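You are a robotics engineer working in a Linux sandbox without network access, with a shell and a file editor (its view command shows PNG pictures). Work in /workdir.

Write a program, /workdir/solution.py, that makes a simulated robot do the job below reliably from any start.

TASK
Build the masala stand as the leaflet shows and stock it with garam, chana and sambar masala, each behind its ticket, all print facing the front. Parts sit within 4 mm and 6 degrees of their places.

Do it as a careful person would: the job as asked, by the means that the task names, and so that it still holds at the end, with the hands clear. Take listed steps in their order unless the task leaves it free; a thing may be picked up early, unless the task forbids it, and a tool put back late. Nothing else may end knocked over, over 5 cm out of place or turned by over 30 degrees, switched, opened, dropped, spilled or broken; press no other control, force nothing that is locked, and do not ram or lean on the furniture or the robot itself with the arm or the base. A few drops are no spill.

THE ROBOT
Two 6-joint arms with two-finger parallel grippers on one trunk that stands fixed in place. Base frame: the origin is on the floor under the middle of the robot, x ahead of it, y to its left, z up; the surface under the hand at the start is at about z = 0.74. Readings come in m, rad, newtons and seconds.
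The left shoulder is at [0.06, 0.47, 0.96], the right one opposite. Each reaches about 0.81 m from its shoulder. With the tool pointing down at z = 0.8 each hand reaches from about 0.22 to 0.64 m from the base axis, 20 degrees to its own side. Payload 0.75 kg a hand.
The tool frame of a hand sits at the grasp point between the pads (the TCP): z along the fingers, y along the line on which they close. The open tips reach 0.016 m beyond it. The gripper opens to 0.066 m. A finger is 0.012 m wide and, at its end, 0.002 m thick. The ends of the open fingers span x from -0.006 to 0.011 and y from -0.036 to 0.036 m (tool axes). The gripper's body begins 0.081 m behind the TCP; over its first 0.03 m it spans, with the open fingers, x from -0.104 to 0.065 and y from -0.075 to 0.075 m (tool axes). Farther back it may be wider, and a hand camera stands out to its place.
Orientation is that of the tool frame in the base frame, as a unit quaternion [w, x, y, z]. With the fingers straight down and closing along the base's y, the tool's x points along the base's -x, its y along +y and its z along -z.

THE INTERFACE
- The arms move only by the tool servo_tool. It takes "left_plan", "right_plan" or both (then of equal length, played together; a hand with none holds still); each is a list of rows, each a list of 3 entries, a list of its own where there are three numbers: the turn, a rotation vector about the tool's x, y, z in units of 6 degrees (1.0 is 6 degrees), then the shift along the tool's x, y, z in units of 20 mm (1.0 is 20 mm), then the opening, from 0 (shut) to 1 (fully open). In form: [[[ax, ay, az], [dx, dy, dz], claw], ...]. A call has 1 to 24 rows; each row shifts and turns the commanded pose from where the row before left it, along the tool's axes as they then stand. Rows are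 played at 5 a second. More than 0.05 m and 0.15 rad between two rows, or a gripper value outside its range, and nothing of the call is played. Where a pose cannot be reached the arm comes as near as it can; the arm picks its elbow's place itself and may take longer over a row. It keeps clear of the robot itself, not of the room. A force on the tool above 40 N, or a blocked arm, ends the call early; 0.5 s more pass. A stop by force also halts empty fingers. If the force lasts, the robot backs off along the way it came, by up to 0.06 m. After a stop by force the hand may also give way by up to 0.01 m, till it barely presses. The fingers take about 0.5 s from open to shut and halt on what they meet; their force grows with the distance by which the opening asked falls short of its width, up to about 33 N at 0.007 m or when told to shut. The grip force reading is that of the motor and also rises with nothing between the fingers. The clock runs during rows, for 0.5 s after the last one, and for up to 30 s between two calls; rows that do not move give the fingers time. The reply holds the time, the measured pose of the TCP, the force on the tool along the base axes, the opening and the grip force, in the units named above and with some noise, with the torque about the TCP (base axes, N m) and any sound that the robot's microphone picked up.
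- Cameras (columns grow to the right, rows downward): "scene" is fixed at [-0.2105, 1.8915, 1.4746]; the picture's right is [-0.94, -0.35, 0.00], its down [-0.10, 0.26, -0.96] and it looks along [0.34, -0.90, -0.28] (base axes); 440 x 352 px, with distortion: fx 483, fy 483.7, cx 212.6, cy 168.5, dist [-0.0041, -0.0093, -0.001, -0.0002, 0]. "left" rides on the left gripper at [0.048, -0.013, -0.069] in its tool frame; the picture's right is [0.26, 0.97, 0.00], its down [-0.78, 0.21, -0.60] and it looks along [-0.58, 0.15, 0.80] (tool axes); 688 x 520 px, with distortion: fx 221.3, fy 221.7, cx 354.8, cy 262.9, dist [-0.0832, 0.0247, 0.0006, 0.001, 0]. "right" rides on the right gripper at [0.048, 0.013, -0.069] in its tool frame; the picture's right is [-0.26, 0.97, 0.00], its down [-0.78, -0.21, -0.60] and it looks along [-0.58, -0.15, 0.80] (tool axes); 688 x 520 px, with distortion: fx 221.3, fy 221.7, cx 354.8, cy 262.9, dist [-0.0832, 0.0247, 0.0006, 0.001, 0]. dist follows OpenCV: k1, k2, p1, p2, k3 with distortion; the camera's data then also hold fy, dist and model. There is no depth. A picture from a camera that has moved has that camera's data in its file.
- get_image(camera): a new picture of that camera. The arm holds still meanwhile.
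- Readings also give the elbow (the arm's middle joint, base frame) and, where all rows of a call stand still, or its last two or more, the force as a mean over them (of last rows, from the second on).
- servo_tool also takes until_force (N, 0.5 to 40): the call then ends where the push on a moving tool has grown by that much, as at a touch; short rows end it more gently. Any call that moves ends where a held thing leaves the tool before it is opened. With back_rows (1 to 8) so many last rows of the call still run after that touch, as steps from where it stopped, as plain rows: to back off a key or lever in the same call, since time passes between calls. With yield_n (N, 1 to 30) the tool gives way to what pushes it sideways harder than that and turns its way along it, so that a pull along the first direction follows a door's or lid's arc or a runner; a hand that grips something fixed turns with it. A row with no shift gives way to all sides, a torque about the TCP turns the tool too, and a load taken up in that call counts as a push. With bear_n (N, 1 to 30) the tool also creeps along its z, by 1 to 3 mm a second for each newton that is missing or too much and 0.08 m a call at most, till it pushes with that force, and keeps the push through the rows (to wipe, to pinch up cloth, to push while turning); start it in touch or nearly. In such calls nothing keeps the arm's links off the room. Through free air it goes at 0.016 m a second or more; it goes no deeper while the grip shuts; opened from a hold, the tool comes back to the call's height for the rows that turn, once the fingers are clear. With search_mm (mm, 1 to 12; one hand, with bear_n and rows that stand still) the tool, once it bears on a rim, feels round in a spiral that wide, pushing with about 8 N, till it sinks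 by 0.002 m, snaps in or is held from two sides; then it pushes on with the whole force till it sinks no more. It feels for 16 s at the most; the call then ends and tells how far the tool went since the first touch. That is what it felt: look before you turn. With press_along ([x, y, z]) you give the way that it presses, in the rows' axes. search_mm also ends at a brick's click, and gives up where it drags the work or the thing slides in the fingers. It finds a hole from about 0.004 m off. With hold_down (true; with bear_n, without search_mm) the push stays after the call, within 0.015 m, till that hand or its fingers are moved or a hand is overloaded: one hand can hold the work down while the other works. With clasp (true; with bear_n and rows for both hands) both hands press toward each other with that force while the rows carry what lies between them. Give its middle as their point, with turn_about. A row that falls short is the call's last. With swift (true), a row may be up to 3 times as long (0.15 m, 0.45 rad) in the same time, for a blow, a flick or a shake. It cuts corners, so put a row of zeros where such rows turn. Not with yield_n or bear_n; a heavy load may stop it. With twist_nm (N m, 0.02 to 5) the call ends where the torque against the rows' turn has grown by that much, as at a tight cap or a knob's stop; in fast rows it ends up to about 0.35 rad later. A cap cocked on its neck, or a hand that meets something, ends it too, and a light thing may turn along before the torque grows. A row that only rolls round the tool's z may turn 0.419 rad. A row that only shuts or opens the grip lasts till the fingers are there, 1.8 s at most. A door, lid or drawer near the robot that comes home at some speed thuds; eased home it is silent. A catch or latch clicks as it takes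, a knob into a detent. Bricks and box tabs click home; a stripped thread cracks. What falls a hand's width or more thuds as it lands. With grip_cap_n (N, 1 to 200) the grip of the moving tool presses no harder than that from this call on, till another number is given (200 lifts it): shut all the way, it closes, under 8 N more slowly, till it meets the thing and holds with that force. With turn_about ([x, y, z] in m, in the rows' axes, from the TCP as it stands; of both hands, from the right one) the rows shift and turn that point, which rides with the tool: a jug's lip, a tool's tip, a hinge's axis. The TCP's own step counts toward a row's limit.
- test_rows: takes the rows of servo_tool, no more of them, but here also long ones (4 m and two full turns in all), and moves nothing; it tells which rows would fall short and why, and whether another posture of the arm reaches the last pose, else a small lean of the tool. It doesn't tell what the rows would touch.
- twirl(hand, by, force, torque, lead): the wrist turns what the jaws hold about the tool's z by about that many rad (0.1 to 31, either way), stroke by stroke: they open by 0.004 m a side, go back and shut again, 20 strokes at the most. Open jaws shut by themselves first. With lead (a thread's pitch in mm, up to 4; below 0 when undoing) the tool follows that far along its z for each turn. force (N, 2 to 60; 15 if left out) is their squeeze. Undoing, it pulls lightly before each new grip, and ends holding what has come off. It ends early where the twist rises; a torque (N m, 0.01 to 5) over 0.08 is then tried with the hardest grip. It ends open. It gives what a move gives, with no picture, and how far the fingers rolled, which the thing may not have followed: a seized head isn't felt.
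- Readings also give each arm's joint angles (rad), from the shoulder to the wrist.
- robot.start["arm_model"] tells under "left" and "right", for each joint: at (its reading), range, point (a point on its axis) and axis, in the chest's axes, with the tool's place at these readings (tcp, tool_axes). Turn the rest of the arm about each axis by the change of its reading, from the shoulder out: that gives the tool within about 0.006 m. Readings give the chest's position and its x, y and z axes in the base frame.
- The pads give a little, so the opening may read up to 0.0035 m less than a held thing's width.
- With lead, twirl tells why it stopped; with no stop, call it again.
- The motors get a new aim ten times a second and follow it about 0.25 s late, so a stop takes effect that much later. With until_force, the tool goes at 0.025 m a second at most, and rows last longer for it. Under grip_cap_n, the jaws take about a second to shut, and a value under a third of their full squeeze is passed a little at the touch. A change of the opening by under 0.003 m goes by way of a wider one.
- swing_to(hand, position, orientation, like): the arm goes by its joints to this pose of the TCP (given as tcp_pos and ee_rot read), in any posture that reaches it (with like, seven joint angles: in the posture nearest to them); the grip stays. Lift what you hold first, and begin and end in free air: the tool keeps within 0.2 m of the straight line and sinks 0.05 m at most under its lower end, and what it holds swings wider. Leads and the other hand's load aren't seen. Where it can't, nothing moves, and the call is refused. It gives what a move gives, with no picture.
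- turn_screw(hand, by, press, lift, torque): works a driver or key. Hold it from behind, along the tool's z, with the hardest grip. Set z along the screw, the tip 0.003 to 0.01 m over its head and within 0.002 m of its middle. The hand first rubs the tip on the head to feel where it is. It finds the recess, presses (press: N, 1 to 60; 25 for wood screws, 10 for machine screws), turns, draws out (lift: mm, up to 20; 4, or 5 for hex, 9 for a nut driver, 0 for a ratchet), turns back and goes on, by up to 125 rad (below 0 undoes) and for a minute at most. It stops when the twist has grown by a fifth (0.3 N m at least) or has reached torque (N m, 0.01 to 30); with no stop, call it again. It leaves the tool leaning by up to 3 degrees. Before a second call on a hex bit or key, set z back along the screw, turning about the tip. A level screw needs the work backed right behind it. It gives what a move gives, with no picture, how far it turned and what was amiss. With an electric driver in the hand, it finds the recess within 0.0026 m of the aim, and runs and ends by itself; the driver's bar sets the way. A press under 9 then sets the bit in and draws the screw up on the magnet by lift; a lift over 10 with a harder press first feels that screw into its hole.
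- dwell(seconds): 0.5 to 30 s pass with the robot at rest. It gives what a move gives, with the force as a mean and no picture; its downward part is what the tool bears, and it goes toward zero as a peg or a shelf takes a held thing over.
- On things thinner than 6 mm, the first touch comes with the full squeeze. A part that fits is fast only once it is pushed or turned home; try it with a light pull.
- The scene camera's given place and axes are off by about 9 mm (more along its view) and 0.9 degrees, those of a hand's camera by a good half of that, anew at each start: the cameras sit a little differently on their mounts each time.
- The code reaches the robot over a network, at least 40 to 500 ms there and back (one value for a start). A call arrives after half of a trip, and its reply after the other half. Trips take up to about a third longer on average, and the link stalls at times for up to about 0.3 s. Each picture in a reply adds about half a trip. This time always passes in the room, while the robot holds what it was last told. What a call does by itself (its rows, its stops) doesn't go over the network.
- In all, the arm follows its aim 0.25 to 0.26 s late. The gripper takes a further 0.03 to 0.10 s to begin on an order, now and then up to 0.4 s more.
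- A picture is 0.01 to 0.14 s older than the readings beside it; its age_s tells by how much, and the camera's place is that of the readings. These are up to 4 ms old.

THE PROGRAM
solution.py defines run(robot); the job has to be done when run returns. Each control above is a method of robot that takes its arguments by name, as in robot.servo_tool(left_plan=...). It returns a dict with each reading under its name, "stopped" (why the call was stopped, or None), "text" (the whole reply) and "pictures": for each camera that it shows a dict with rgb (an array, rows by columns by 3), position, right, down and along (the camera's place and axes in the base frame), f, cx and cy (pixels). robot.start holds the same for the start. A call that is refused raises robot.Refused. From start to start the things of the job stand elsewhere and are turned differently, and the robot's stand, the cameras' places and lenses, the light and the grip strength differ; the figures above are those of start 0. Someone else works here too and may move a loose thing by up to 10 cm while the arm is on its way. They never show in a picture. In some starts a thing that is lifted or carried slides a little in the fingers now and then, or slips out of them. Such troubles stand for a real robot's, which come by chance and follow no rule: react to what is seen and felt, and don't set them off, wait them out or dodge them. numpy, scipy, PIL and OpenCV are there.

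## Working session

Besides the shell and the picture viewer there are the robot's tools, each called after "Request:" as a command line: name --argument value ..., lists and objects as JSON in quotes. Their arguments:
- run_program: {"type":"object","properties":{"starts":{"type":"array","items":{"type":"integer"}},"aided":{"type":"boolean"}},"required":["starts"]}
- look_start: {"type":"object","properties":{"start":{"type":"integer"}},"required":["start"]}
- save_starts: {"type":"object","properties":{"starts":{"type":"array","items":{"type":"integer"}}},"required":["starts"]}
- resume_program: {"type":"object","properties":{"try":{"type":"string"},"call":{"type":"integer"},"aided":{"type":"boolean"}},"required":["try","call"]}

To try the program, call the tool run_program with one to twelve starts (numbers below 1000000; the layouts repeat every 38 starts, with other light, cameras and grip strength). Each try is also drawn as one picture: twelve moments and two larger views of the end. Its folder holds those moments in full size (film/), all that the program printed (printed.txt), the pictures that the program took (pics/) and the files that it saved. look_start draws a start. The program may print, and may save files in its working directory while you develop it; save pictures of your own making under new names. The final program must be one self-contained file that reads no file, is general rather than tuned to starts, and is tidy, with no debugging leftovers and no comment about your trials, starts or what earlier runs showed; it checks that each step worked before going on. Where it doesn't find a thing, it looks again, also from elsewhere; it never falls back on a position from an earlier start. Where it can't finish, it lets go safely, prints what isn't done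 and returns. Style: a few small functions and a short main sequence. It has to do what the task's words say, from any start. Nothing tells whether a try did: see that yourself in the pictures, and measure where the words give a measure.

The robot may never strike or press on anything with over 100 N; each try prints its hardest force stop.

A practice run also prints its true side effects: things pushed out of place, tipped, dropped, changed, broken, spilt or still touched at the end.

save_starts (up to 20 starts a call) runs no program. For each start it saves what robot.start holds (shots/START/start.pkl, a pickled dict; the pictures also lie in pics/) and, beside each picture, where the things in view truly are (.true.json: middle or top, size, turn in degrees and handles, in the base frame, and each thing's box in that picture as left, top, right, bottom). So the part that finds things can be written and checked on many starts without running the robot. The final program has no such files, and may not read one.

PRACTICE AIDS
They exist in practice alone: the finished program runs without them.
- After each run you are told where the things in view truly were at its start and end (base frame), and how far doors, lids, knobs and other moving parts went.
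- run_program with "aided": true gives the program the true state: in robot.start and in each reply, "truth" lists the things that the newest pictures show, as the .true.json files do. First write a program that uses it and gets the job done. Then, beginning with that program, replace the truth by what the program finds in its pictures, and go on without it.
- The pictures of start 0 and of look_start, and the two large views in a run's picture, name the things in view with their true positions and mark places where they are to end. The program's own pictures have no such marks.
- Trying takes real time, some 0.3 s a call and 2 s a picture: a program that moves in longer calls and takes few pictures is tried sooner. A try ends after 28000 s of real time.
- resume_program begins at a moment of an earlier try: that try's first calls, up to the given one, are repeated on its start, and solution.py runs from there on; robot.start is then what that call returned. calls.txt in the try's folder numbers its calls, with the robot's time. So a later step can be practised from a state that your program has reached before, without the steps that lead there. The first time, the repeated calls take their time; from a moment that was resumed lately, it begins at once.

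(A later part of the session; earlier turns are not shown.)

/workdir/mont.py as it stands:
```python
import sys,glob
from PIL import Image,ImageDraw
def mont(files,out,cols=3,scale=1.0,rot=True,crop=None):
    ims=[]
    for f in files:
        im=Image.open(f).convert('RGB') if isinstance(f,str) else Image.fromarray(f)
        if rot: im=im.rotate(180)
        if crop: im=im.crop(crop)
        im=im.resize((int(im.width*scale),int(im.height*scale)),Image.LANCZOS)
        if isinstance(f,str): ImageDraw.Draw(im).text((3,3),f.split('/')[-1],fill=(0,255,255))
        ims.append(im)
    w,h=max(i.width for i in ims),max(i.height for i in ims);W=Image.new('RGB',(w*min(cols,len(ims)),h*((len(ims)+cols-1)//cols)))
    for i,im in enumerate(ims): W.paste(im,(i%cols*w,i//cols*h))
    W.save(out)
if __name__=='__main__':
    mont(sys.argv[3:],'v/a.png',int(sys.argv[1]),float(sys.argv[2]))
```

```bash
cd /workdir && cat src/a_*.py src/b_*.py src/c_*.py
```

```text
import functools
import itertools

import cv2
import numpy as np
from scipy import ndimage
from scipy.spatial import ConvexHull
from scipy.spatial.transform import Rotation

MM = 0.001
DEG = np.pi / 180
TABLE = 0.74


class Trouble(Exception):
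    """A step could not be done."""


# ---------------------------------------------------------------- poses

def shift(x=0.0, y=0.0, z=0.0):
    pose = np.eye(4)
    pose[:3, 3] = x, y, z
    return pose


def turn(axis, angle):
    pose = np.eye(4)
    i, j = (axis + 1) % 3, (axis + 2) % 3
    pose[i, i] = pose[j, j] = np.cos(angle)
    pose[j, i] = np.sin(angle)
    pose[i, j] = -pose[j, i]
    return pose


def planar(x, y, yaw, z=TABLE):
    return shift(x, y, z) @ turn(2, yaw)


def yaw_of(pose):
    return np.arctan2(pose[1, 0], pose[0, 0])


def from_vector(v):
    """The pose given by a shift and a rotation vector."""
    pose = shift(*v[:3])
    pose[:3, :3] = cv2.Rodrigues(np.array(v[3:], float))[0]
    return pose


def to_vector(pose):
    return np.r_[pose[:3, 3], Rotation.from_matrix(pose[:3, :3]).as_rotvec()]


inv = np.linalg.inv


def apply(pose, points):
    return np.asarray(points) @ pose[:3, :3].T + pose[:3, 3]


def twist_map(pose):
    """Turns a small motion in the axes of a pose into one in the room's axes."""
    rot = pose[:3, :3]
    return np.block([[rot, np.cross(pose[:3, 3], rot, axis=0)], [np.zeros((3, 3)), rot]])


def between(start, end, step=0.02, angle=0.1):
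    """Poses along the straight way from start to end, without the start."""
    move = to_vector(inv(start) @ end)
    count = int(max(np.linalg.norm(move[:3]) / step, np.linalg.norm(move[3:]) / angle)) + 1
    return [start @ from_vector(move * (i + 1) / count) for i in range(count)]


def aim(x, y, z, heading=0, tilt=0, spin=0):
    """A tool pose: fingers down, then tilted toward the heading (degrees)."""
    return planar(x, y, heading * DEG, z) @ turn(1, (180 - tilt) * DEG) @ turn(2, spin * DEG)


# ---------------------------------------------------------------- shapes

class Shape:
    """A solid made of convex pieces."""

    def __init__(self, *pieces):
        self.pieces = pieces
        self.corners = np.concatenate(pieces)
        self.low, self.high = self.corners.min(0), self.corners.max(0)
        self.planes = [np.unique(ConvexHull(piece).equations.round(6) + 0.0, axis=0) for piece in pieces]
        most = max(map(len, self.planes))
        self.faces = np.array([np.resize(planes, (most, 4)) for planes in self.planes], np.float32)

    def edges(self):
        """Points along the outer edges, and the way that the edge runs at each."""
        points, ways = [], []
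        for k, (piece, planes) in enumerate(zip(self.pieces, self.planes)):
            on = np.abs(piece @ planes[:, :3].T + planes[:, 3]) < 0.01 * MM
            for i, j in zip(*np.nonzero(np.triu(on.astype(int) @ on.T >= 2, 1))):
                way = piece[j] - piece[i]
                count = int(np.linalg.norm(way) / EDGE_STEP) + 1
                along = piece[i] + np.outer((np.arange(count) + 0.5) / count, way)
                along = along[(np.delete(self.gaps(along), k, axis=1) > 0.1 * MM).all(1)]
                points += list(along)
                ways += [way / np.linalg.norm(way)] * len(along)
        return np.array(points), np.array(ways)

    def gaps(self, points):
        """How far each point lies outside each piece."""
        return (self.faces[..., :3] @ points.T + self.faces[..., 3:]).max(1).T

    def hides(self, eye, points):
        """Which of the points the solid hides from the eye."""
        if not len(points) or (np.maximum(eye, points.max(0)) < self.low).any() or (np.minimum(eye, points.min(0)) > self.high).any():
            return np.zeros(len(points), bool)
        rays = (points - eye).astype(np.float32)
        outside = (self.faces @ np.append(eye, 1).astype(np.float32))[..., None] + 1e-5
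        rate = self.faces[..., :3] @ rays.T + 1e-12
        meet = -outside / rate
        enter = np.where(rate < 0, meet, 0).max(1).clip(0)
        leave = np.where(rate > 0, meet, 1).min(1)
        return (enter < np.minimum(leave, 1 - 0.4 * MM / np.linalg.norm(rays, axis=1))).any(0)


def block(xs, ys, zs):
    """The corners of a block, from its extents in mm."""
    return np.array(list(itertools.product(xs, ys, zs)), float) * MM


def brick(width, depth, height, x=0, y=0, z=0):
    return block((x - width / 2, x + width / 2), (y - depth / 2, y + depth / 2), (z, z + height))


def prism(ys, *outline):
    """The corners of a plate, from its outline in x and z, in mm."""
    return np.array([(x, y, z) for x, z in outline for y in ys]) * MM


def base_pieces():
    """The stepped base: x to the right as seen from its front, y to its back."""
    rims = [(-90, -31, 30), (-31, 27, 55), (27, 97.6, 80)]
    trays = [(-90, -76, 30), (-76, -31, 22), (-31, -18, 55), (-18, 27, 47), (27, 40, 80), (40, 84, 72), (84, 97.6, 80)]
    slots = [(-90, -85, 30), (-85, 87, 10), (87, 97.6, 80)]
    cuts = [-160] + [x + side for x in SLOTS for side in (-3.4, 3.4)] + [160]
    profiles = [rims] + [slots, trays] * 3 + [slots, rims]
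    pieces = [block(xs, (y0, y1), (0, top)) for xs, steps in zip(zip(cuts, cuts[1:]), profiles) for y0, y1, top in steps]
    pieces += [block(xs, (97.6, 112.4), (0, 80)) for xs in ((-160, -122.4), (-107.6, 107.6), (122.4, 160))]
    return pieces + [block((-160, 160), (112.4, 122), (0, 80)), block((-160, 160), (-122, -90), (0, 16))]


def rail_pieces():
    cuts = [-156] + [x + side for x in LANES.values() for side in (-30.8, 30.8)] + [156]
    bars = [block((-156, 156), ys, (0, 20)) for ys in ((-12, -2.5), (2.5, 12))]
    return bars + [block(xs, (-2.5, 2.5), (0, top)) for xs, top in zip(zip(cuts, cuts[1:]), itertools.cycle((20, 6)))]


EDGE_STEP = 2.5 * MM
SLOTS = (-138, -46, 46, 138)
LANES = {"garam": -92, "chana": 0, "sambar": 92}
BASE = Shape(*base_pieces())
DIVIDER = Shape(np.array([(x, y, z) for x in (-3, 3)
                          for y, z in ((-85, 0), (85, 0), (85, 112), (59, 112), (-75, 60), (-85, 50))]) * MM)
RAIL = Shape(*rail_pieces())
TICKET = Shape(brick(60, 4, 42))
BOX = Shape(brick(80, 38, 110))
POST = Shape(np.r_[brick(14, 14, 180, z=2.5), brick(9, 9, 185)])
SIGN = Shape(brick(306, 24, 70))
DIVIDER_RACK, TICKET_RACK, POST_RACK = Shape(brick(140, 190, 22)), Shape(brick(85, 110, 20)), Shape(brick(55, 100, 40))


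class Thing:
    """Something in the room, perhaps riding on a carrier. Its origin is the middle of its underside."""

    def __init__(self, name, shape, pose, carrier=None):
        self.name, self.shape, self.carrier, self.local = name, shape, carrier, pose

    @property
    def pose(self):
        return self.carrier.pose @ self.local if self.carrier else self.local

    def put(self, pose, carrier):
        self.carrier, self.local = carrier, inv(carrier.pose) @ pose if carrier else pose

    def rides(self, other):
        return self is other or isinstance(self.carrier, Thing) and self.carrier.rides(other)


# ---------------------------------------------------------------- arms

JOINT_LOW = np.array([-3.0, -1.75, 0.38, -3.0, 0.12, -3.0])
JOINT_HIGH = np.array([3.0, 1.2, 3.0, 3.0, 2.13, 3.0])
UPPER_ARM, ELBOW_BEND = np.hypot(0.06, 0.3), np.arctan2(0.06, 0.3)
FOREARM, HAND = 0.3, 0.2
# What the readings miss: joint zeros, shoulder place, flex of shoulder, elbow and wrist, camera mount.
ERROR_SPREAD = np.r_[[0.05] * 6, 0.004, 0.004, 0.002, 0.0005, 0.001, 0.003, [0.001] * 3, [0.002] * 3]


def weight_torques(q):
    """Roughly what the arm's own weight puts on each joint."""
    rise = q[1] + q[2]
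    wrist = 0.7 * (np.cos(rise) * np.cos(q[3]) * np.sin(q[4]) + np.sin(rise) * np.cos(q[4]))
    elbow = 3.7 * np.sin(rise) + wrist
    pitch = 0.7 * (np.cos(rise) * np.sin(q[4]) + np.sin(rise) * np.cos(q[3]) * np.cos(q[4]))
    return np.array([0, elbow + 6.2 * np.sin(q[1] + ELBOW_BEND), elbow, 0, pitch, 0])


class Arm:
    """The geometry of one arm, as its motors read it and as it truly is."""

    def __init__(self, name, side):
        self.name, self.side = name, side
        self.shoulder = np.array([0.06, 0.47 * side, 0.96])
        self.given_mount = turn(2, -15 * side * DEG) @ shift(0.0493, 0, -0.0693) @ turn(1, -36.6 * DEG) @ turn(2, 90 * DEG)
        self.mount = self.given_mount
        self.errors = np.zeros(len(ERROR_SPREAD))
        self.white = np.ones(3, np.float32)

    def links(self, q):
        """Poses of the elbow, the wrist and the tool."""
        elbow = shift(*self.shoulder) @ turn(2, q[0]) @ turn(1, q[1]) @ shift(0.06, 0, 0.3)
        wrist = elbow @ turn(1, q[2]) @ shift(z=FOREARM)
        return elbow, wrist, wrist @ turn(2, q[3]) @ turn(1, q[4]) @ turn(2, q[5]) @ shift(z=HAND)

    def forward(self, q):
        return self.links(q)[2]

    def backward(self, pose):
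        """The joint angles for a tool pose; out of reach, those of the stretched arm."""
        x, y, z = pose[:3, 3] - HAND * pose[:3, 2] - self.shoulder
        cosine = (x * x + y * y + z * z - UPPER_ARM ** 2 - FOREARM ** 2) / (2 * UPPER_ARM * FOREARM)
        bend = np.arccos(np.clip(cosine, -1, 1))
        lift = np.arctan2(np.hypot(x, y), z) - np.arctan2(FOREARM * np.sin(bend), UPPER_ARM + FOREARM * np.cos(bend))
        waist = np.arctan2(y, x)
        m = (turn(2, waist) @ turn(1, lift + bend)).T @ pose
        return np.array([waist, lift - ELBOW_BEND, bend + ELBOW_BEND, np.arctan2(m[1, 2], m[0, 2]),
                         np.arccos(np.clip(m[2, 2], -1, 1)), np.arctan2(m[2, 1], -m[2, 0])])

    def joint_errors(self, q, errors):
        return errors[:6] + np.array([0, errors[9], errors[10], 0, errors[11], 0]) * weight_torques(q)

    def true_pose(self, q, errors=None):
        errors = self.errors if errors is None else errors
        return shift(*errors[6:9]) @ self.forward(q + self.joint_errors(q, errors))

    def camera_pose(self, q, errors=None):
        errors = self.errors if errors is None else errors
        return self.true_pose(q, errors) @ self.mount @ from_vector(errors[12:])

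    def solve(self, pose):
        """The joint readings at which the tool truly has this pose."""
        q = self.backward(shift(*-self.errors[6:9]) @ pose)
        return q - self.joint_errors(q - self.joint_errors(q, self.errors), self.errors)
```

```bash
cd /workdir && cat src/d_*.py src/e_*.py src/f_*.py
```

```text
# ---------------------------------------------------------------- pictures

# One finger, in mm from the middle of its pad: straight edges of its outline, and points around it.
FINGER_EDGES = np.array([[(-4.2, 0.8, 9.2), (-24.9, 6.5, -49.0)], [(8.8, 4.0, 10.5), (18.0, 24.3, -35.8)],
                         [(0.4, 0.1, 14.9), (5.6, 0.2, 15.2)], [(-19.2, 7.9, -66.7), (-19.2, 7.9, -76.9)]]) * MM
FINGER_PARTS = np.array([
    [(-2, -1, 17), (7, -1, 17), (10, 5, 12), (-26, 5, -49), (-21, 7, -79), (20, 26, -34), (31, 6, -52), (18, 7, -79)],
    [(31, 6, -52), (31, 21, -51), (25, 32, -44), (17, 33, -34), (21, 6, -29), (18, 31, -79), (18, 7, -79), (-21, 7, -79)]]) * MM


# Ranges of hue, saturation and brightness.
COLOURS = {"maroon": [(-15, 12), (0.2, 0.57), (0.2, 0.9)], "wood": [(22, 39), (0.25, 0.72), (0.2, 1.1)],
           "cream": [(45, 150), (0.04, 0.3), (0.85, 2)], "garam": [(-10, 15), (0.55, 1), (0.3, 2)],
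           "chana": [(35, 60), (0.5, 1), (0.4, 2)], "sambar": [(105, 155), (0.3, 1), (0.15, 2)],
           "other": [(170, 300), (0.35, 1), (0.3, 2)], "table": [(-60, 300), (0, 0.22), (0.12, 0.68)],
           "paper": [(-60, 300), (0, 0.2), (0.8, 2)]}


def both_fingers(points, width):
    points = points + (0, width / 2, 0)
    return np.stack([points, points * (1, -1, 1)])


class View:
    """A picture from a hand's camera, and where it was taken."""

    def __init__(self, arm, picture, width):
        self.arm, self.rgb, self.width = arm, picture["rgb"], width
        self.lens = [picture[key] for key in ("f", "fy", "cx", "cy", "dist")]
        given = shift(*picture["position"])
        given[:3, :3] = np.c_[picture["right"], picture["down"], picture["along"]]
        self.q = arm.backward(from_vector(to_vector(given)) @ inv(arm.given_mount))
        self.slack = np.zeros(6)
        self.free = np.zeros(self.rgb.shape[:2], np.uint8)
        self.free[4:-80, 4:-4] = 1
        for finger in apply(inv(arm.mount), both_fingers(FINGER_PARTS, width)).reshape(4, -1, 3):
            outline = cv2.convexHull(self.pixels(finger).clip(-4000, 4000).astype(np.int32))
            cv2.fillConvexPoly(self.free, outline, 0)
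        self.place()

    def place(self):
        self.camera = self.arm.camera_pose(self.q) @ from_vector(self.slack)

    def pixels(self, points):
        """Where points, given in the camera's axes, show in the picture."""
        fx, fy, cx, cy, (k1, k2, p1, p2, k3) = self.lens
        depth = np.maximum(points[..., 2], 0.002)
        x, y = points[..., 0] / depth, points[..., 1] / depth
        r = np.minimum(x * x + y * y, 6)
        bulge = 1 + r * (k1 + r * (k2 + r * k3))
        return np.stack([fx * (x * bulge + 2 * p1 * x * y + p2 * (r + 2 * x * x)) + cx,
                         fy * (y * bulge + 2 * p2 * x * y + p1 * (r + 2 * y * y)) + cy], -1)

    def project(self, points):
        return self.pixels(apply(inv(self.camera), points))

    def shows(self, pixels):
        return sample(self.free, pixels, cv2.INTER_NEAREST) > 0

    def visible(self, points, things):
        """Which of the points are neither behind a finger nor behind one of the things."""
        seen = self.shows(self.project(points))
        eye = self.camera[:3, 3]
        for thing in things:
            back = inv(thing.pose)
            seen[seen] = ~thing.shape.hides(apply(back, eye), apply(back, points[seen]))
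        return seen

    def find_edges(self, pixels, normals, radius):
        """How far along each normal the likeliest edge lies, and whether there is one."""
        steps = np.arange(-radius - 1, radius + 1.1, 0.5)
        line = pixels[:, None] + steps[:, None] * normals[:, None]
        aside = (normals[:, ::-1] * (1, -1))[:, None]
        profile = (sample(self.smooth, line + aside) + sample(self.smooth, line - aside)) / 2
        slope = np.linalg.norm(profile[:, 2:] - profile[:, :-2], axis=2)
        before, here, after = slope[:, :-2], slope[:, 1:-1], slope[:, 2:]
        peaks = (here >= before) & (here > after) & (here > 3)
        merit = peaks * np.sqrt(np.minimum(here, 25)) * np.exp(-(steps[2:-2] / radius) ** 2)
        best = np.arange(len(merit)), merit.argmax(1)
        fine = 0.25 * (before - after)[best] / np.minimum((before - 2 * here + after)[best], -1e-6)
        return steps[2:-2][best[1]] + fine.clip(-0.25, 0.25), peaks.any(1)

    def match(self, points, ways, radius):
        """For edge points: how a small motion moves each across its edge, how far it should, and if it was found."""
        pixels = self.project(points)
        rates = np.stack([self.project(points + 1e-5 * e) - pixels for e in np.eye(3)], -1) / 1e-5
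        along = (rates @ ways[..., None])[..., 0]
        normals = along[:, ::-1] * (-1, 1) / (np.linalg.norm(along, axis=1, keepdims=True) + 1e-9)
        pull = (normals[:, None] @ rates)[:, 0]
        return (np.c_[pull, np.cross(points, pull)], *self.find_edges(pixels, normals, radius))

    def smooth(self):
        return cv2.GaussianBlur(16 * np.sqrt(self.rgb + np.float32(8)), (0, 0), 0.6)

    def hsv(self):
        """Hue from -60 to 300, saturation and brightness, all against the colour of the wall."""
        hsv = cv2.cvtColor(cv2.GaussianBlur(self.rgb, (0, 0), 0.7) / self.arm.white, cv2.COLOR_RGB2HSV)
        hsv[..., 0] = (hsv[..., 0] + 60) % 360 - 60
        return hsv

    def coloured(self, colour):
        return cv2.inRange(self.hsv, *np.float32(COLOURS[colour]).T) > 0

    def edge_distance(self):
        """For each of eight directions, how far each pixel is from an edge that runs that way, in quarter pixels."""
        dx, dy = (cv2.Sobel(self.smooth, cv2.CV_32F, *order) for order in ((1, 0), (0, 1)))
        edges = cv2.Canny(dx.astype(np.int16), dy.astype(np.int16), 14, 28, L2gradient=True) > 0
        way = np.arctan2(-2 * (dx * dy).sum(2), (dy * dy - dx * dx).sum(2)) / (2 * np.pi) * 8
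        maps = [cv2.distanceTransform(np.uint8(~edges | (np.abs((way - k + 4) % 8 - 4) > 0.9)), cv2.DIST_L2, 3) for k in range(8)]
        return np.uint8(np.minimum(maps, 15) * 4 + 0.5)

    def edge_points(self, thing, scene, spacing=5):
        """The visible edge points of a thing, thinned out to about this spacing in pixels."""
        points, ways = apply(thing.pose, thing.shape.edges[0]), thing.shape.edges[1] @ thing.pose[:3, :3].T
        rays = points - self.camera[:3, 3]
        seen_length = np.linalg.norm(np.cross(rays, ways), axis=1) / (rays ** 2).sum(1) * EDGE_STEP * self.lens[0]
        keep = np.flatnonzero(np.diff(np.cumsum(seen_length) // spacing, prepend=-1))
        keep = keep[self.visible(points[keep], {thing, *scene})]
        return points[keep], ways[keep]


def sample(image, pixels, how=cv2.INTER_LINEAR):
    grid = pixels.astype(np.float32).reshape(-1, pixels.shape[-2], 2)
    if pixels.ndim == 2 and len(pixels) > 30000:
        return np.concatenate([sample(image, part, how) for part in np.array_split(pixels, 2)])
    return cv2.remap(image, grid, None, how).reshape(pixels.shape[:-1] + image.shape[2:])


def fit_mount(arm, views):
    """Finds where the camera truly sits on the hand, from the fingers' outline against the wall."""
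    share = [np.linspace(0, 1, n)[:, None] for n in (30, 30, 4, 8)]
    line = np.concatenate([a + s * (b - a) for (a, b), s in zip(FINGER_EDGES, share)])
    ways = both_fingers(np.concatenate([(b - a) + 0 * s for (a, b), s in zip(FINGER_EDGES, share)]), 0).reshape(-1, 3)
    outlines = [both_fingers(line, view.width).reshape(-1, 3) for view in views]
    grid = np.array(list(itertools.product(np.arange(-21, 22, 1.5) * MM, repeat=3)))
    cost = 0
    for view, outline in zip(views, outlines):
        grey = cv2.GaussianBlur(view.rgb.max(2), (0, 0), 1)
        dark = grey < 0.45 * np.percentile(grey, 85)
        distance = np.maximum(ndimage.distance_transform_edt(dark), ndimage.distance_transform_edt(~dark))
        pixels = view.pixels(apply(inv(arm.given_mount), outline[::3] - grid[:, None]))
        cost += sample(np.float32(12 - distance.clip(0, 12)), pixels).mean(1)
    mount = shift(*grid[cost.argmax()]) @ arm.given_mount
    prior = np.diag(np.r_[[0.01] * 3, [0.006] * 3] ** -2)
    for radius in (8, 6, 4, 3, 2, 2, 2):
        matrix, target = prior.copy(), prior @ to_vector(inv(mount) @ arm.given_mount)
        for view, outline in zip(views, outlines):
            view.camera = mount
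            rows, offsets, found = view.match(outline, ways, radius)
            rows = -rows @ twist_map(mount)
            weights = found / (1 + (3 * offsets / radius) ** 2)
            matrix += rows.T * weights @ rows
            target += rows.T * weights @ offsets
        mount = mount @ from_vector(np.linalg.solve(matrix, target))
    return mount, np.mean(found & (np.abs(offsets) < 1))


# ---------------------------------------------------------------- fitting shapes to pictures

def spread(along, height, tip, yaw):
    """How far something may be off, in mm and degrees, along and about its own axes."""
    return np.array([along * MM, along * MM, height * MM, tip * DEG, tip * DEG, yaw * DEG]) + 1e-7


FIXED, STEADY, ON_TABLE = spread(0, 0, 0, 0), spread(0.4, 0.4, 0.07, 0.07), spread(10, 0, 0, 10)


def camera_rates(view):
    """How the view's camera moves with each of its arm's errors."""
    arm = view.arm
    back = inv(arm.camera_pose(view.q))
    steps = np.eye(len(arm.errors)) * 1e-6
    return np.array([to_vector(arm.camera_pose(view.q, arm.errors + step) @ back) for step in steps]).T / 1e-6


def adjust(views, spreads, scene=(), radii=(4, 3, 2, 1.5), slack=STEADY, arms=()):
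    """Moves things, cameras and the errors of the named arms until the edges agree with the pictures.

    spreads names the things to fit. Returns for each the share of its visible edge points that lie on an edge."""
    things, scene = list(spreads), {*spreads, *scene}
    widths = [*spreads.values()] + [slack] * len(views) + [ERROR_SPREAD] * len(arms)
    scale = np.concatenate(widths)
    column = dict(zip([*things, *views, *arms], np.split(np.arange(len(scale)), np.cumsum([len(w) for w in widths]))))
    state = np.concatenate([np.zeros(6 * len(things))] + [view.slack for view in views] + [arm.errors for arm in arms])

    def motion(item):
        """How a thing or a view's camera moves with the unknowns."""
        rates = np.zeros((6, len(scale)))
        if item in column:
            rates[:, column[item]] = twist_map(item.camera if item in views else item.pose)
        if item in views and item.arm in arms:
            rates[:, column[item.arm]] = camera_rates(item)
        return rates + motion(item.carrier) if isinstance(item, Thing) else rates

    for radius in radii:
        terms, hits = [], {thing: [] for thing in things}
        for view in views:
            own = motion(view)
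            for thing in things:
                points, ways = view.edge_points(thing, scene)
                if len(points):
                    rows, offsets, found = view.match(points, ways, radius)
                    hits[thing] += list(found & (np.abs(offsets) < 0.8))
                    terms.append((motion(thing) - own * (thing.carrier is not view.arm), rows[found], offsets[found]))
        step = np.zeros(len(scale))
        for softness in (radius, radius / 2, radius / 4):
            matrix, target = np.diag(scale ** -2), -state * scale ** -2
            for rates, rows, offsets in terms:
                weighted = rows.T / (1 + ((offsets - rows @ (rates @ step)) / softness) ** 2)
                matrix += rates.T @ (weighted @ rows) @ rates
                target += rates.T @ (weighted @ offsets)
            step = scale * np.linalg.solve(matrix * np.outer(scale, scale), scale * target)
        state = state + step
        for thing in things:
            thing.local = thing.local @ from_vector(step[column[thing]])
        for arm in arms:
            arm.errors = state[column[arm]]
        for view in views:
            view.slack = state[column[view]]
            view.place()
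    return {thing: sum(hit) / (len(hit) + 5) for thing, hit in hits.items()}


def scan(thing, views, scene, span, step, turns, tolerance):
    """Slides and turns a thing, with what rides on it, over the table; returns its best pose at each turn, best first."""
    line = np.arange(-span, span + step / 2, step)
    moves = np.array([(x, y, 0) for x in line for y in line])
    group = {thing} | {other for other in scene if other.rides(thing)}
    start, results = thing.pose, []
    for angle in turns:
        thing.put(start @ turn(2, angle), thing.carrier)
        total, count = np.zeros(len(moves)), 10
        for view, member in itertools.product(views, group):
            points, ways = view.edge_points(member, {*scene, *group}, spacing=10)
            if len(points):
                along = view.project(points + 1e-4 * ways) - view.project(points)
                way = np.round(np.arctan2(along[:, 1], along[:, 0]) / np.pi * 8).astype(int) % 8
                u, v = np.moveaxis(view.project(points + moves[:, None]).round().astype(int), -1, 0)
                u, v = u.clip(0, view.free.shape[1] - 1), v.clip(0, view.free.shape[0] - 1)
                near = 1 - np.minimum(view.edge_distance[way, v, u] / np.float32(4 * tolerance), 1)
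                total += np.where(view.free[v, u], near, 0.25).sum(1)
                count += len(points)
        results.append((total.max() / count, shift(*moves[total.argmax()]) @ thing.pose))
    thing.put(start, thing.carrier)
    return [pose for _, pose in sorted(results, key=lambda result: -result[0])]


def lock_on(base, view, turns):
    """Finds the base near its pose in a view whose camera may be far off; returns how well, and where it shows."""
    best = 0, base.pose
    for pose in scan(base, [view], [], 0.048, 0.004, turns, 7)[:6]:
        trial = Thing(base.name, base.shape, pose)
        share = adjust([view], {trial: spread(20, 15, 3, 6)}, [], (8, 7, 6, 5, 4, 3, 2, 2), FIXED)[trial]
        if share > best[0] and len(view.edge_points(trial, [])[0]) > 150:
            best = share, trial.pose
    return best


# ---------------------------------------------------------------- finding things

CELL = 0.003
GRID_X, GRID_Y = np.arange(0.12, 1.0, CELL), np.arange(-0.95, 0.95, CELL)
# For each kind: its shape, its colour, and the height at which a cut through it shows that colour from all sides.
KINDS = {"sign": (SIGN, "maroon", 0.07), "rail": (RAIL, "cream", 0.02),
         "divider rack": (DIVIDER_RACK, "wood", 0.022), "ticket rack": (TICKET_RACK, "wood", 0.02),
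         "post rack": (POST_RACK, "wood", 0.04), **{colour: (BOX, colour, 0.11) for colour in (*LANES, "other")}}
RACKED = {"divider rack": ("divider", DIVIDER, [shift(x * MM, 0, 0.006) for x in (-54, -18, 18, 54)]),
          "ticket rack": ("ticket", TICKET, [shift(0, y * MM, 0.006) for y in (-40, 0, 40)]),
          "post rack": ("post", POST, [shift(0, y * MM, 0.006) for y in (-25, 25)])}


def votes(views, colour, height, scene=()):
    """A map of the level at this height: the share of the views in which each cell has the colour."""
    cells = np.stack(np.meshgrid(GRID_X, GRID_Y, [TABLE + height], indexing="ij"), -1)[:, :, 0]
    yes, seen = np.zeros((2, *cells.shape[:2]), np.float32)
    for view in views:
        rays = cells - view.camera[:3, 3]
        steep = (-rays[..., 2] / np.linalg.norm(rays, axis=2) - 0.35).clip(0)
        pixels = view.project(cells)
        weight = steep * view.shows(pixels)
        yes += weight * sample(np.float32(view.coloured(colour)), pixels)
        seen += weight
    for thing in scene:
        if thing.pose[2, 3] + thing.shape.high[2] > TABLE + height - 0.03:
            outline = (apply(thing.pose, thing.shape.corners)[:, 1::-1] - (GRID_Y[0], GRID_X[0])) / CELL
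            cv2.fillConvexPoly(yes, cv2.convexHull(outline.round().astype(np.int32)), 0)
    return yes / (seen + 0.03)


def candidates(views, kind, scene, count):
    """Poses at which a patch of the kind's colour and size lies, likeliest first."""
    shape, colour, height = KINDS[kind]
    chart = votes(views, colour, height, scene)
    if shape in (BOX, RAIL):
        chart = cv2.morphologyEx(chart, cv2.MORPH_CLOSE, np.ones((4, 4)))
    half = shape.high[:2]
    line = np.arange(-(size := int((np.hypot(*half) + 0.012) / CELL)), size + 1) * CELL
    angles, scores = np.arange(0, 180, 3 if half[0] > 0.1 else 6) * DEG, []
    for angle in angles:
        local = np.stack(np.meshgrid(line, line, indexing="ij"), -1) @ turn(2, angle)[:2, :2]
        outside = (np.abs(local) - half).max(2)
        inner, ring = outside < 0, (outside > 0.003) & (outside < 0.012)
        scores.append(cv2.filter2D(chart, -1, np.float32(inner / inner.sum() - 0.6 * ring / ring.sum())))
    score, way = np.max(scores, 0), np.argmax(scores, 0)
    for _ in range(count):
        i, j = np.unravel_index(score.argmax(), score.shape)
        if score[i, j] < 0.2:
            return
        yield planar(GRID_X[i], GRID_Y[j], angles[way[i, j]])
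        score[np.hypot(GRID_X[:, None] - GRID_X[i], GRID_Y - GRID_Y[j]) < 0.035] = 0


def pin_down(thing, views, scene, span=0.009, turns=(-6, -3, 0, 3, 6)):
    """Settles a thing, with what rides on it, from a rough pose; returns how well it fits the pictures."""
    group = {thing} | {other for other in scene if other.rides(thing)}
    views = sorted(views, key=lambda view: -len(view.edge_points(thing, [])[0]))[:5]
    thing.put(scan(thing, views, scene, span, 0.0015, np.array(turns) * DEG, 4)[0], thing.carrier)
    shares = adjust(views, {member: FIXED for member in group} | {thing: ON_TABLE}, scene, (3, 2, 2, 1.5))
    return np.mean(list(shares.values()))


def discover(views, kind, scene, wanted):
    """Adds to the scene up to so many things of a kind that the views show."""
    for pose in candidates(views, kind, scene, wanted + 2):
        group = [Thing(kind, KINDS[kind][0], pose)]
        if kind in RACKED:
            name, shape, seats = RACKED[kind]
            group += [Thing(name, shape, seat, group[0]) for seat in seats]
        turns = {"divider rack": [a + b for a in (0, 180) for b in (-6, -3, 0, 3, 6)]}.get(kind, (-6, -3, 0, 3, 6))
        share = pin_down(group[0], views, scene + group, 0.018 if kind in RACKED else 0.009, turns)
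        if share > 0.5 and wanted:
            scene += group
            wanted -= 1


def face_colours(thing, views, scene, xs, zs, y):
    """Hue, saturation and brightness at points of a face, from every view that sees them well."""
    points = apply(thing.pose, np.array([(x, y, z) for x in xs for z in zs]) * MM)
    colours = [np.zeros((0, 3))]
    for view in views:
        ray = view.camera[:3, 3] - points.mean(0)
        seen = view.visible(points, scene)
        if seen.any() and ray @ thing.pose[:3, 1] * np.sign(y) > 0.7 * ray @ ray:
            colours.append(sample(view.hsv, view.project(points[seen]), cv2.INTER_NEAREST))
    return np.concatenate(colours)
```

```bash
cd /workdir && cat src/g_*.py src/h_*.py; cat solution.py devrun.py dv.py
```

```text
# ---------------------------------------------------------------- moving a hand

FULL_WIDTH = 0.066
FRICTION = np.array([1.5, 8.5, 6, 1.5, 2, 2.5]) * 0.001
SAG = np.array([0, 1.15, 0.6, 0, 3, 0]) * 0.001
LOAD_FRICTION = np.array([0, 1.15, 0, 0, 0, 0]) * 0.001
FOREARM_SHAPE = Shape(brick(80, 80, 330, z=-300))
FINGER = np.array([(-2, 0, 16), (8, 0, 16), (-2, 2.5, 16), (8, 2.5, 16), (-27, 6, -50), (29, 6, -50), (-27, 22, -50), (29, 22, -50),
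                   (-20, 32, -42), (23, 32, -42), (-20, 7, -81), (20, 7, -81), (-20, 32, -81), (20, 32, -81)]) * MM


@functools.cache
def hand_shape(width_mm):
    body = [block((-30, 27), (-75, 75), (-115, -81)), block((-35, 35), (-38, 38), (-200, -115)),
            prism((-24, 24), (-27, -115), (-27, -150), (-105, -150), (-105, -97)),
            prism((-26, 26), (27, -81), (27, -105), (66, -105), (68, -78), (56, -62), (40, -72))]
    return Shape(*both_fingers(FINGER, width_mm * MM), *body)


def bounds(shape, pose):
    middle, half = apply(pose, (shape.high + shape.low) / 2), np.abs(pose[:3, :3]) @ (shape.high - shape.low) / 2
    return middle - half, middle + half


def gap_from(points, shape, reach):
    points = points[((points > shape.low - reach) & (points < shape.high + reach)).all(1)]
    return shape.gaps(points).min(initial=reach)


class Obstacles:
    """Things as they stand now, ready for distance checks."""

    def __init__(self, things):
        self.solids = [(thing.shape, inv(thing.pose)) for thing in things]
        self.low, self.high = np.swapaxes([bounds(thing.shape, thing.pose) for thing in things], 0, 1)

    def gap(self, solids, reach=0.03):
        """The least distance to the given shapes at their poses, up to reach; below zero where they overlap."""
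        least = reach
        for shape, pose in solids:
            low, high = bounds(shape, pose)
            for k in np.flatnonzero(((low - least < self.high) & (high + least > self.low)).all(1)):
                other, back = self.solids[k]
                least = min(least, gap_from(apply(back @ pose, shape.edges[0][::2]), other, least),
                            gap_from(apply(inv(back @ pose), other.edges[0][::2]), shape, least))
                if least < 0:
                    return least
        return least


class Hand(Arm):
    """An arm that can be moved, with what it holds."""

    def __init__(self, robot, name, side):
        super().__init__(name, side)
        self.robot, self.opening, self.held = robot, FULL_WIDTH, None
        self.way = np.zeros(6)
        self.read(robot.start)
        self.order = self.forward(self.q)

    @property
    def pose(self):
        return self.true_pose(self.q)

    def read(self, reply):
        pose = shift(*reply[self.name + "_tcp_pos"])
        pose[:3, :3] = Rotation.from_quat(np.roll(reply[self.name + "_ee_rot"], -1)).as_matrix()
        self.q, self.width = self.backward(pose), reply[self.name + "_grip_width"]
        self.force = np.array(reply[self.name + "_wrist_force"])

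    def look(self):
        view = View(self, self.robot.get_image(camera=self.name)["pictures"][self.name], self.width)
        self.q = view.q
        return view

    def within_limits(self, q):
        return (q > JOINT_LOW).all() and (q < JOINT_HIGH).all()

    def solids(self, q, width, load=None):
        """The shapes of the hand, its forearm and its load, with their poses at these joint readings."""
        _, wrist, tool = shift(*self.errors[6:9]) @ self.links(q + self.joint_errors(q, self.errors))
        return [(hand_shape(2 * round(width / MM / 2)), tool), (FOREARM_SHAPE, wrist)] + ([(load[0], tool @ load[1])] if load else [])

    def body(self):
        return [Thing("hand", shape, pose) for shape, pose in self.solids(self.q, self.width)]

    def send(self, orders, **options):
        """Plays joint orders as rows; returns why it stopped early, or None."""
        poses = [self.order]
        for q in orders:
            poses += between(poses[-1], self.forward(q), 0.045, 0.14)
        steps = [to_vector(inv(a) @ b) for a, b in zip(poses, poses[1:])]
        rows = [[(s[3:] / (6 * DEG)).tolist(), (s[:3] / 0.02).tolist(), self.opening / FULL_WIDTH] for s in steps]
        for first in range(0, len(rows), 24):
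            reply = self.robot.servo_tool(**{self.name + "_plan": rows[first:first + 24]}, **options)
            self.read(reply)
            if reply["stopped"]:
                self.order = self.forward(self.q)
                return reply["stopped"]
        self.order = poses[-1]

    def order_for(self, q):
        """The order that brings each joint to q against its weight and, the way it now moves, its friction."""
        return q + self.way * FRICTION + (self.way * LOAD_FRICTION - SAG) * weight_torques(q)

    def follow(self, path, free=True, **options):
        """Moves through joint readings. In free air, where it ends up tells where its order really stands."""
        orders, last = [], self.q
        for q in path:
            self.way = np.where(np.abs(q - last) > np.minimum(FRICTION / 2, 0.0025), np.sign(q - last), self.way)
            orders.append(self.order_for(q))
            last = q
        stopped = self.send(orders + [orders[-1]] * (1 + (len(path) > 2)), **options)
        if free and not stopped:
            self.order = self.order @ from_vector(0.65 * to_vector(inv(self.order) @ self.forward(self.order_for(self.q))))
        return stopped

    def glide(self, goal, step=0.015, **options):
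        """Moves the tool along a straight line."""
        return self.follow([self.solve(pose) for pose in between(self.pose, goal, step)], **options)

    def grip(self, opening, **options):
        self.opening = opening
        return self.send([self.backward(self.order)] * 3, **options)

    def steps_to(self, start, end, length):
        """Joint readings on the even way from start to end, about so far apart at the tool."""
        count = int(np.abs(end - start) @ (0.6, 0.6, 0.45, 0.25, 0.3, 0.25) / length / 1.5) + 1
        return list(start + np.outer(np.arange(1, count + 1) / count, end - start))

    def route(self, goal, obstacles):
        """A way through the joints from here to the goal that keeps clear of the obstacles."""
        load = self.held and (self.held.shape, self.held.local)
        gap = lambda q: obstacles.gap(self.solids(q, self.width, load))
        room = gap(self.q), gap(goal)

        def clear(path):
            for k in np.random.permutation(len(path)):
                least = min(0.025, room[0] - 0.002 + 0.002 * k, room[1] - 0.002 + 0.002 * (len(path) - 1 - k))
                if gap(path[k]) < least:
                    return False
            return True

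        def raised(q, size):
            pose = self.true_pose(q)
            inward = (self.shoulder - pose[:3, 3]) * (1, 1, 0)
            return self.solve(shift(*size * (np.random.rand() * 1.5 * inward + np.random.randn(3) * 0.3 + (0, 0, 1))) @ pose)

        for attempt in range(300):
            size = min(0.02 * attempt, 0.3) * np.random.rand(3)
            stops = [self.q, raised(self.q, size[0]), raised((self.q + goal) / 2, size.mean() + size[2] / 2), raised(goal, size[1]), goal]
            stops = stops if attempt else [self.q, goal]
            if all(map(self.within_limits, stops[1:-1])) and clear([q for a, b in zip(stops, stops[1:]) for q in self.steps_to(a, b, 0.015)]):
                return [q for a, b in zip(stops, stops[1:]) for q in self.steps_to(a, b, 0.04)]
        raise Trouble(f"the {self.name} hand finds no clear way")


# ---------------------------------------------------------------- the room and looking at it

WALL_VIEW = 0.55, 0.3, 1.2, 0, 65
REST = 0.30, 0.58, 1.15, 0, 0
SURVEY = [(0.30, 0.10, 1.06, 0, 0), (0.40, 0.16, 1.06, 75, 0), (0.47, 0.18, 1.06, -15, 10), (0.56, 0.36, 1.08, 0, 12),
          (0.54, 0.62, 1.08, -50, 5), (0.42, 0.44, 1.08, 0, -5), (0.30, 0.40, 1.08, 0, -5)]


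class Room:
    """Both hands and everything that has been found."""

    def __init__(self, robot):
        self.hands = [Hand(robot, "left", 1), Hand(robot, "right", -1)]
        self.things = []
        self.table = (0.2, 1.0), (-0.9, 0.9)
        self.fixtures = [Thing("table", Shape(brick(900, 1900, 40, x=600, z=-40)), shift(z=TABLE)),
                         Thing("mast", Shape(brick(300, 130, 900, x=-70)), shift(z=TABLE))]

    def named(self, *names):
        return [thing for thing in self.things if thing.name in names]

    def other(self, hand):
        return self.hands[hand is self.hands[0]]

    def obstacles(self, hand, without=(), alone=False):
        """All that a hand must keep clear of; alone, without the other arm."""
        things = [thing for thing in self.things if thing.carrier is not hand and thing not in without]
        return Obstacles(self.fixtures + things + ([] if alone else self.other(hand).body()))

    def travel(self, hand, q):
        """Takes a hand to these joint readings, after moving the other one out of its way."""
        other = self.other(hand)
        load = hand.held and (hand.held.shape, hand.held.local)
        near = Obstacles(other.body())
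        if not other.held and min(near.gap(hand.solids(step, hand.width, load), 0.06) for step in hand.steps_to(hand.q, q, 0.05)) < 0.06:
            self.rest(other)
        return hand.follow(hand.route(q, self.obstacles(hand)))

    def stance(self, hand, x, y, z, heading, tilt):
        return hand.solve(aim(x, y * hand.side, z, heading * hand.side, tilt))

    def rest(self, hand):
        hand.follow(hand.route(self.stance(hand, *REST), self.obstacles(hand)))


def viewpoint(hand, point, bearing, slope, distance, roll):
    """Joint readings at which the camera sees the point in the clear part of its picture, or None.

    It looks along the bearing (from the shoulder's), so far from straight down and rolled about its line of sight."""
    bearing += np.arctan2(*(point - hand.shoulder)[1::-1]) / DEG
    pose = aim(*point, bearing, slope, roll) @ shift(z=-distance) @ turn(1, 12 * DEG) @ shift(*-hand.mount[:3, 3])
    q = hand.solve(pose)
    return q if hand.within_limits(q) else None


def calibrate_cameras(room):
    """Sees the fingers against the wall, to learn where each camera sits and what white is to it."""
    for hand in room.hands[::-1]:
        for lift in (0, 0.06, -0.04):
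            room.travel(hand, room.stance(hand, *np.add(WALL_VIEW, (0, 0, lift, 0, 200 * abs(lift)))))
            views = []
            for opening in (FULL_WIDTH, 0.02):
                hand.grip(opening)
                views.append(hand.look())
            hand.mount, share = fit_mount(hand, views)
            if share > 0.7:
                break
        else:
            raise Trouble(f"the {hand.name} camera does not show the fingers")
        hand.white = np.float32(np.median(views[0].rgb[20:150].reshape(-1, 3), 0))
        hand.grip(0.002)


def base_views(room, hand, point):
    """Pictures of the base from differing postures of the arm."""
    views = []
    for bearing, steep, roll in ((0, 10, 0), (30, 20, 60), (-30, 20, -60), (0, 45, -30), (-15, 30, 80)):
        options = itertools.product(range(steep, 66, 5), np.arange(0.26, 0.62, 0.03))
        for slope, distance in sorted(options, key=lambda option: option[1] + option[0] * 0.004):
            q = viewpoint(hand, point, bearing * hand.side, slope, distance, roll * hand.side)
            if q is not None and hand.true_pose(q)[2, 3] > 1.0:
                room.travel(hand, q)
                views.append(hand.look())
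                break
    return views


def rough_base(views):
    """The middle of the broad maroon patch, and the way its sides run."""
    patch = cv2.GaussianBlur(votes(views, "maroon", 0.05), (0, 0), 2) > 0.6
    patch = cv2.morphologyEx(np.uint8(patch), cv2.MORPH_OPEN, cv2.getStructuringElement(cv2.MORPH_ELLIPSE, (25, 25)))
    if not patch.any():
        raise Trouble("the base is not to be seen")
    outline = max(cv2.findContours(patch, cv2.RETR_LIST, cv2.CHAIN_APPROX_SIMPLE)[0], key=cv2.contourArea)
    (column, row), _, angle = cv2.minAreaRect(outline)
    return planar(GRID_X[0] + row * CELL, GRID_Y[0] + column * CELL, -angle * DEG)


def calibrate_arms(room, views):
    """Finds the base, and from the way it shows in many pictures, the errors of both arms."""
    pose = rough_base(views)
    base = Thing("base", BASE, pose)
    close = [view for hand in room.hands for view in base_views(room, hand, pose[:3, 3] + (0, 0, 0.04))]
    turns = np.array([-9, -6, -3, 0, 3, 6, 9]) * DEG
    for view, quarter in itertools.product(close, range(4)):
        share, shown = lock_on(base, view, turns + quarter * np.pi / 2)
        if share > 0.72:
            break
    base.local = planar(*shown[:2, 3], yaw_of(shown))
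    locked = []
    for view in close:
        share, shown = lock_on(base, view, turns)
        if share > 0.72:
            view.slack = to_vector(inv(view.camera) @ base.pose @ inv(shown) @ view.camera)
            view.place()
            locked.append(view)
    if any(sum(view.arm is hand for view in locked) < 2 for hand in room.hands):
        raise Trouble("the base could not be measured")
    adjust(locked, {base: ON_TABLE}, radii=(3, 3, 2, 2, 1.5), arms=room.hands)
    for view in views + close:
        view.place()
    room.things.append(base)
    return close


def survey(room):
    """Looks over the whole table and lists what stands on it."""
    calibrate_cameras(room)
    views = []
    for hand in room.hands:
        for stance in SURVEY:
            room.travel(hand, room.stance(hand, *stance))
            views.append(hand.look())
    views += calibrate_arms(room, views)
    for kind, count in {"other": 2, **dict.fromkeys(LANES, 3), "sign": 1, "rail": 1, **dict.fromkeys(RACKED, 1)}.items():
        discover(views, kind, room.things, count)
    adjust(views, {thing: FIXED if thing.carrier else ON_TABLE for thing in room.things}, radii=(3, 2, 1.5), arms=room.hands)
    return views


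import sys,time; sys.path.insert(0,'/workdir')
from core import *
from devrun import *
def run(robot):
    robot=Rec(robot);room=Room(robot);t=time.time()
    try:
        views=survey(room);truth={(t['name'],tuple(t['centre'])):t for n,k,r in robot.log for t in r.get('truth') or []}
        dump(room,'survey.pkl',views=views,truth=list(truth.values()))
        print(len(views),len(room.things),against(room,robot.start['truth']),round(time.time()-t))
    except Exception: traceback.print_exc();robot.save()
"""dev wrapper: records every call, so that runs can be replayed offline"""
import pickle,time,numpy as np,traceback
np.set_printoptions(precision=1,suppress=True,linewidth=200)
class Rec:
    def __init__(s,robot): s._r=robot;s.start=robot.start;s.Refused=robot.Refused;s.log=[('start',{},robot.start)]
    def __getattr__(s,n):
        def call(**k):
            r=getattr(s._r,n)(**k);s.log.append((n,k,r));return r
        return call
    def truth(s): return next(r['truth'] for n,k,r in s.log[::-1] if r.get('truth'))
    def save(s,name='calls.pkl'): pickle.dump(s.log,open(name,'wb'))
def dump(room,name,**more):
    rs=[h.robot for h in room.hands]
    for h in room.hands: h.robot=None
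    for v in more.get('views',[]):
        for k in('edge_distance','hsv','smooth'): v.__dict__.pop(k,None)
    pickle.dump(dict(room=room,**more),open(name,'wb'))
    for h,r in zip(room.hands,rs): h.robot=r
def against(room,truth):
    """errors against truth after removing the planar gauge"""
    P=np.array([t['centre'][:2] for t in truth]);A=np.array([t.pose[:2,3] for t in room.things]);Q=A[np.linalg.norm(P[:,None]-A,axis=2).argmin(1)]
    p,q=P-P.mean(0),Q-Q.mean(0);a=np.arctan2((q[:,0]*p[:,1]-q[:,1]*p[:,0]).sum(),(p*q).sum());R=np.array([[np.cos(a),-np.sin(a)],[np.sin(a),np.cos(a)]])
    return 'gauge %s %.1f mrad, worst %.1f mm'%((P.mean(0)-Q.mean(0))*1e3,a*1e3,np.linalg.norm(q@R.T-p,axis=1).max()*1e3)
def load(path,robot):
    d=pickle.load(open('/workdir/runs/'+path,'rb'))
    for h in d['room'].hands: h.robot=robot
    return d
from core import *
import pickle,glob,time,re
from mont import mont
np.set_printoptions(precision=1,suppress=True,linewidth=200)
def shots(run,s):
    L=pickle.load(open(f'/workdir/runs/{run:03d}_start{s}/log.pkl','rb'));out=[];truth={}
    for e in L:
        for t in (e['r'].get('truth') or []): truth.setdefault((t['name'],tuple(np.round(t['centre'],2))),t)
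        if e['kind']=='pic': out.append((e['h'],e['r']['pictures'][e['h']],r[e['h']+'_grip_width']))
        else: r=e['r']
    return out,list(truth.values())
def tpose(t): return planar(t['centre'][0],t['centre'][1],t['yaw']*DEG,t['foot_top_z'][0])
def dots(im,uv,c,scale=1,r=12):
    for u in uv: cv2.circle(im,tuple(np.round(((u+.5)*scale-.5)*16).clip(-1e5,1e5).astype(int)),r,c,-1,cv2.LINE_AA,4)
def overlay(v,things,scale=1,mask=True,spacing=3):
    im=v.rgb.copy()
    if mask: im[v.free==0]=im[v.free==0]//2+np.uint8([0,0,70])
    im=cv2.resize(im,None,fx=scale,fy=scale,interpolation=cv2.INTER_CUBIC)
    for k,t in enumerate(things):
        P,_=v.edge_points(t,things,spacing/scale);dots(im,v.project(P),[(0,255,255),(0,255,0),(255,255,255),(255,0,255)][k%4],scale)
    return im
def calibrated(run,s,verbose=False):
  S,truth=shots(run,s)
  base=Thing('base',BASE,tpose([t for t in truth if 'base' in t['name']][0]));T0=base.pose.copy();arms=[];good=[];allv=[];walls=[]
  for h,side in (('left',1),('right',-1)):
    a=Arm(h,side);arms.append(a);W=[View(a,p,w) for hh,p,w in [x for x in S if x[0]==h][:2]];a.mount,g=fit_mount(a,W);walls.append(W)
    V=[View(a,p,w) for hh,p,w in S if hh==h][2:];allv+=V
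    for v in V:
        sh,P=lock_on(base,v,[d*DEG for d in (-8,-4,0,4,8)])
        if sh>.75:
            v.slack=to_vector(inv(v.camera)@base.pose@inv(P)@v.camera);v.place();good.append(v)
  r=adjust(good,{base:np.array([1e-4,1e-4,1e-7,1e-7,1e-7,.005])},arms=arms,radii=(3,3,2,2,1.5,1.5))
  for v in allv: v.place();v.__dict__.pop('edge_distance',None)
  return arms,allv,base,truth,walls
def surveyed(s):
    d=pickle.load(open(sorted(glob.glob(f'/workdir/runs/*_start{s}/survey.pkl'))[-1],'rb'))
    for h in d['room'].hands: h.__dict__.setdefault('way',np.zeros(6))
    return d
COL=dict(garam=(255,60,60),chana=(255,220,0),sambar=(0,220,0),other=(150,100,255),base=(200,110,110),sign=(255,160,0),rail=(255,255,200))
def chart(things,title='',k=330,extra=(),table=None):
    im=np.zeros((int(.8*k),int(1.7*k),3),np.uint8)
    px=lambda P:np.c_[(.85-P[:,1])*k,(.95-P[:,0])*k].round().astype(np.int32)
    for y in(.47,-.47): cv2.circle(im,tuple(px(np.array([[.06,y]]))[0].tolist()),int(.6*k),(50,50,90),1)
    if table is not None: cv2.polylines(im,[px(np.array([(table[0][i],table[1][j]) for i,j in((0,0),(0,1),(1,1),(1,0))]))],True,(120,120,120))
    for t in [*things,*extra]:
        c=(0,255,255) if t in extra else COL.get(t.name,(200,160,100));cv2.polylines(im,[cv2.convexHull(px(apply(t.pose,t.shape.corners)))],True,c)
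        if t.name in('base','sign',*LANES): cv2.polylines(im,[px(apply(t.pose,[(0,t.shape.low[1],0),(0,t.shape.low[1]-.015,0)]))],False,c)
    cv2.putText(im,str(title),(5,18),0,.55,(255,255,255));return im
```

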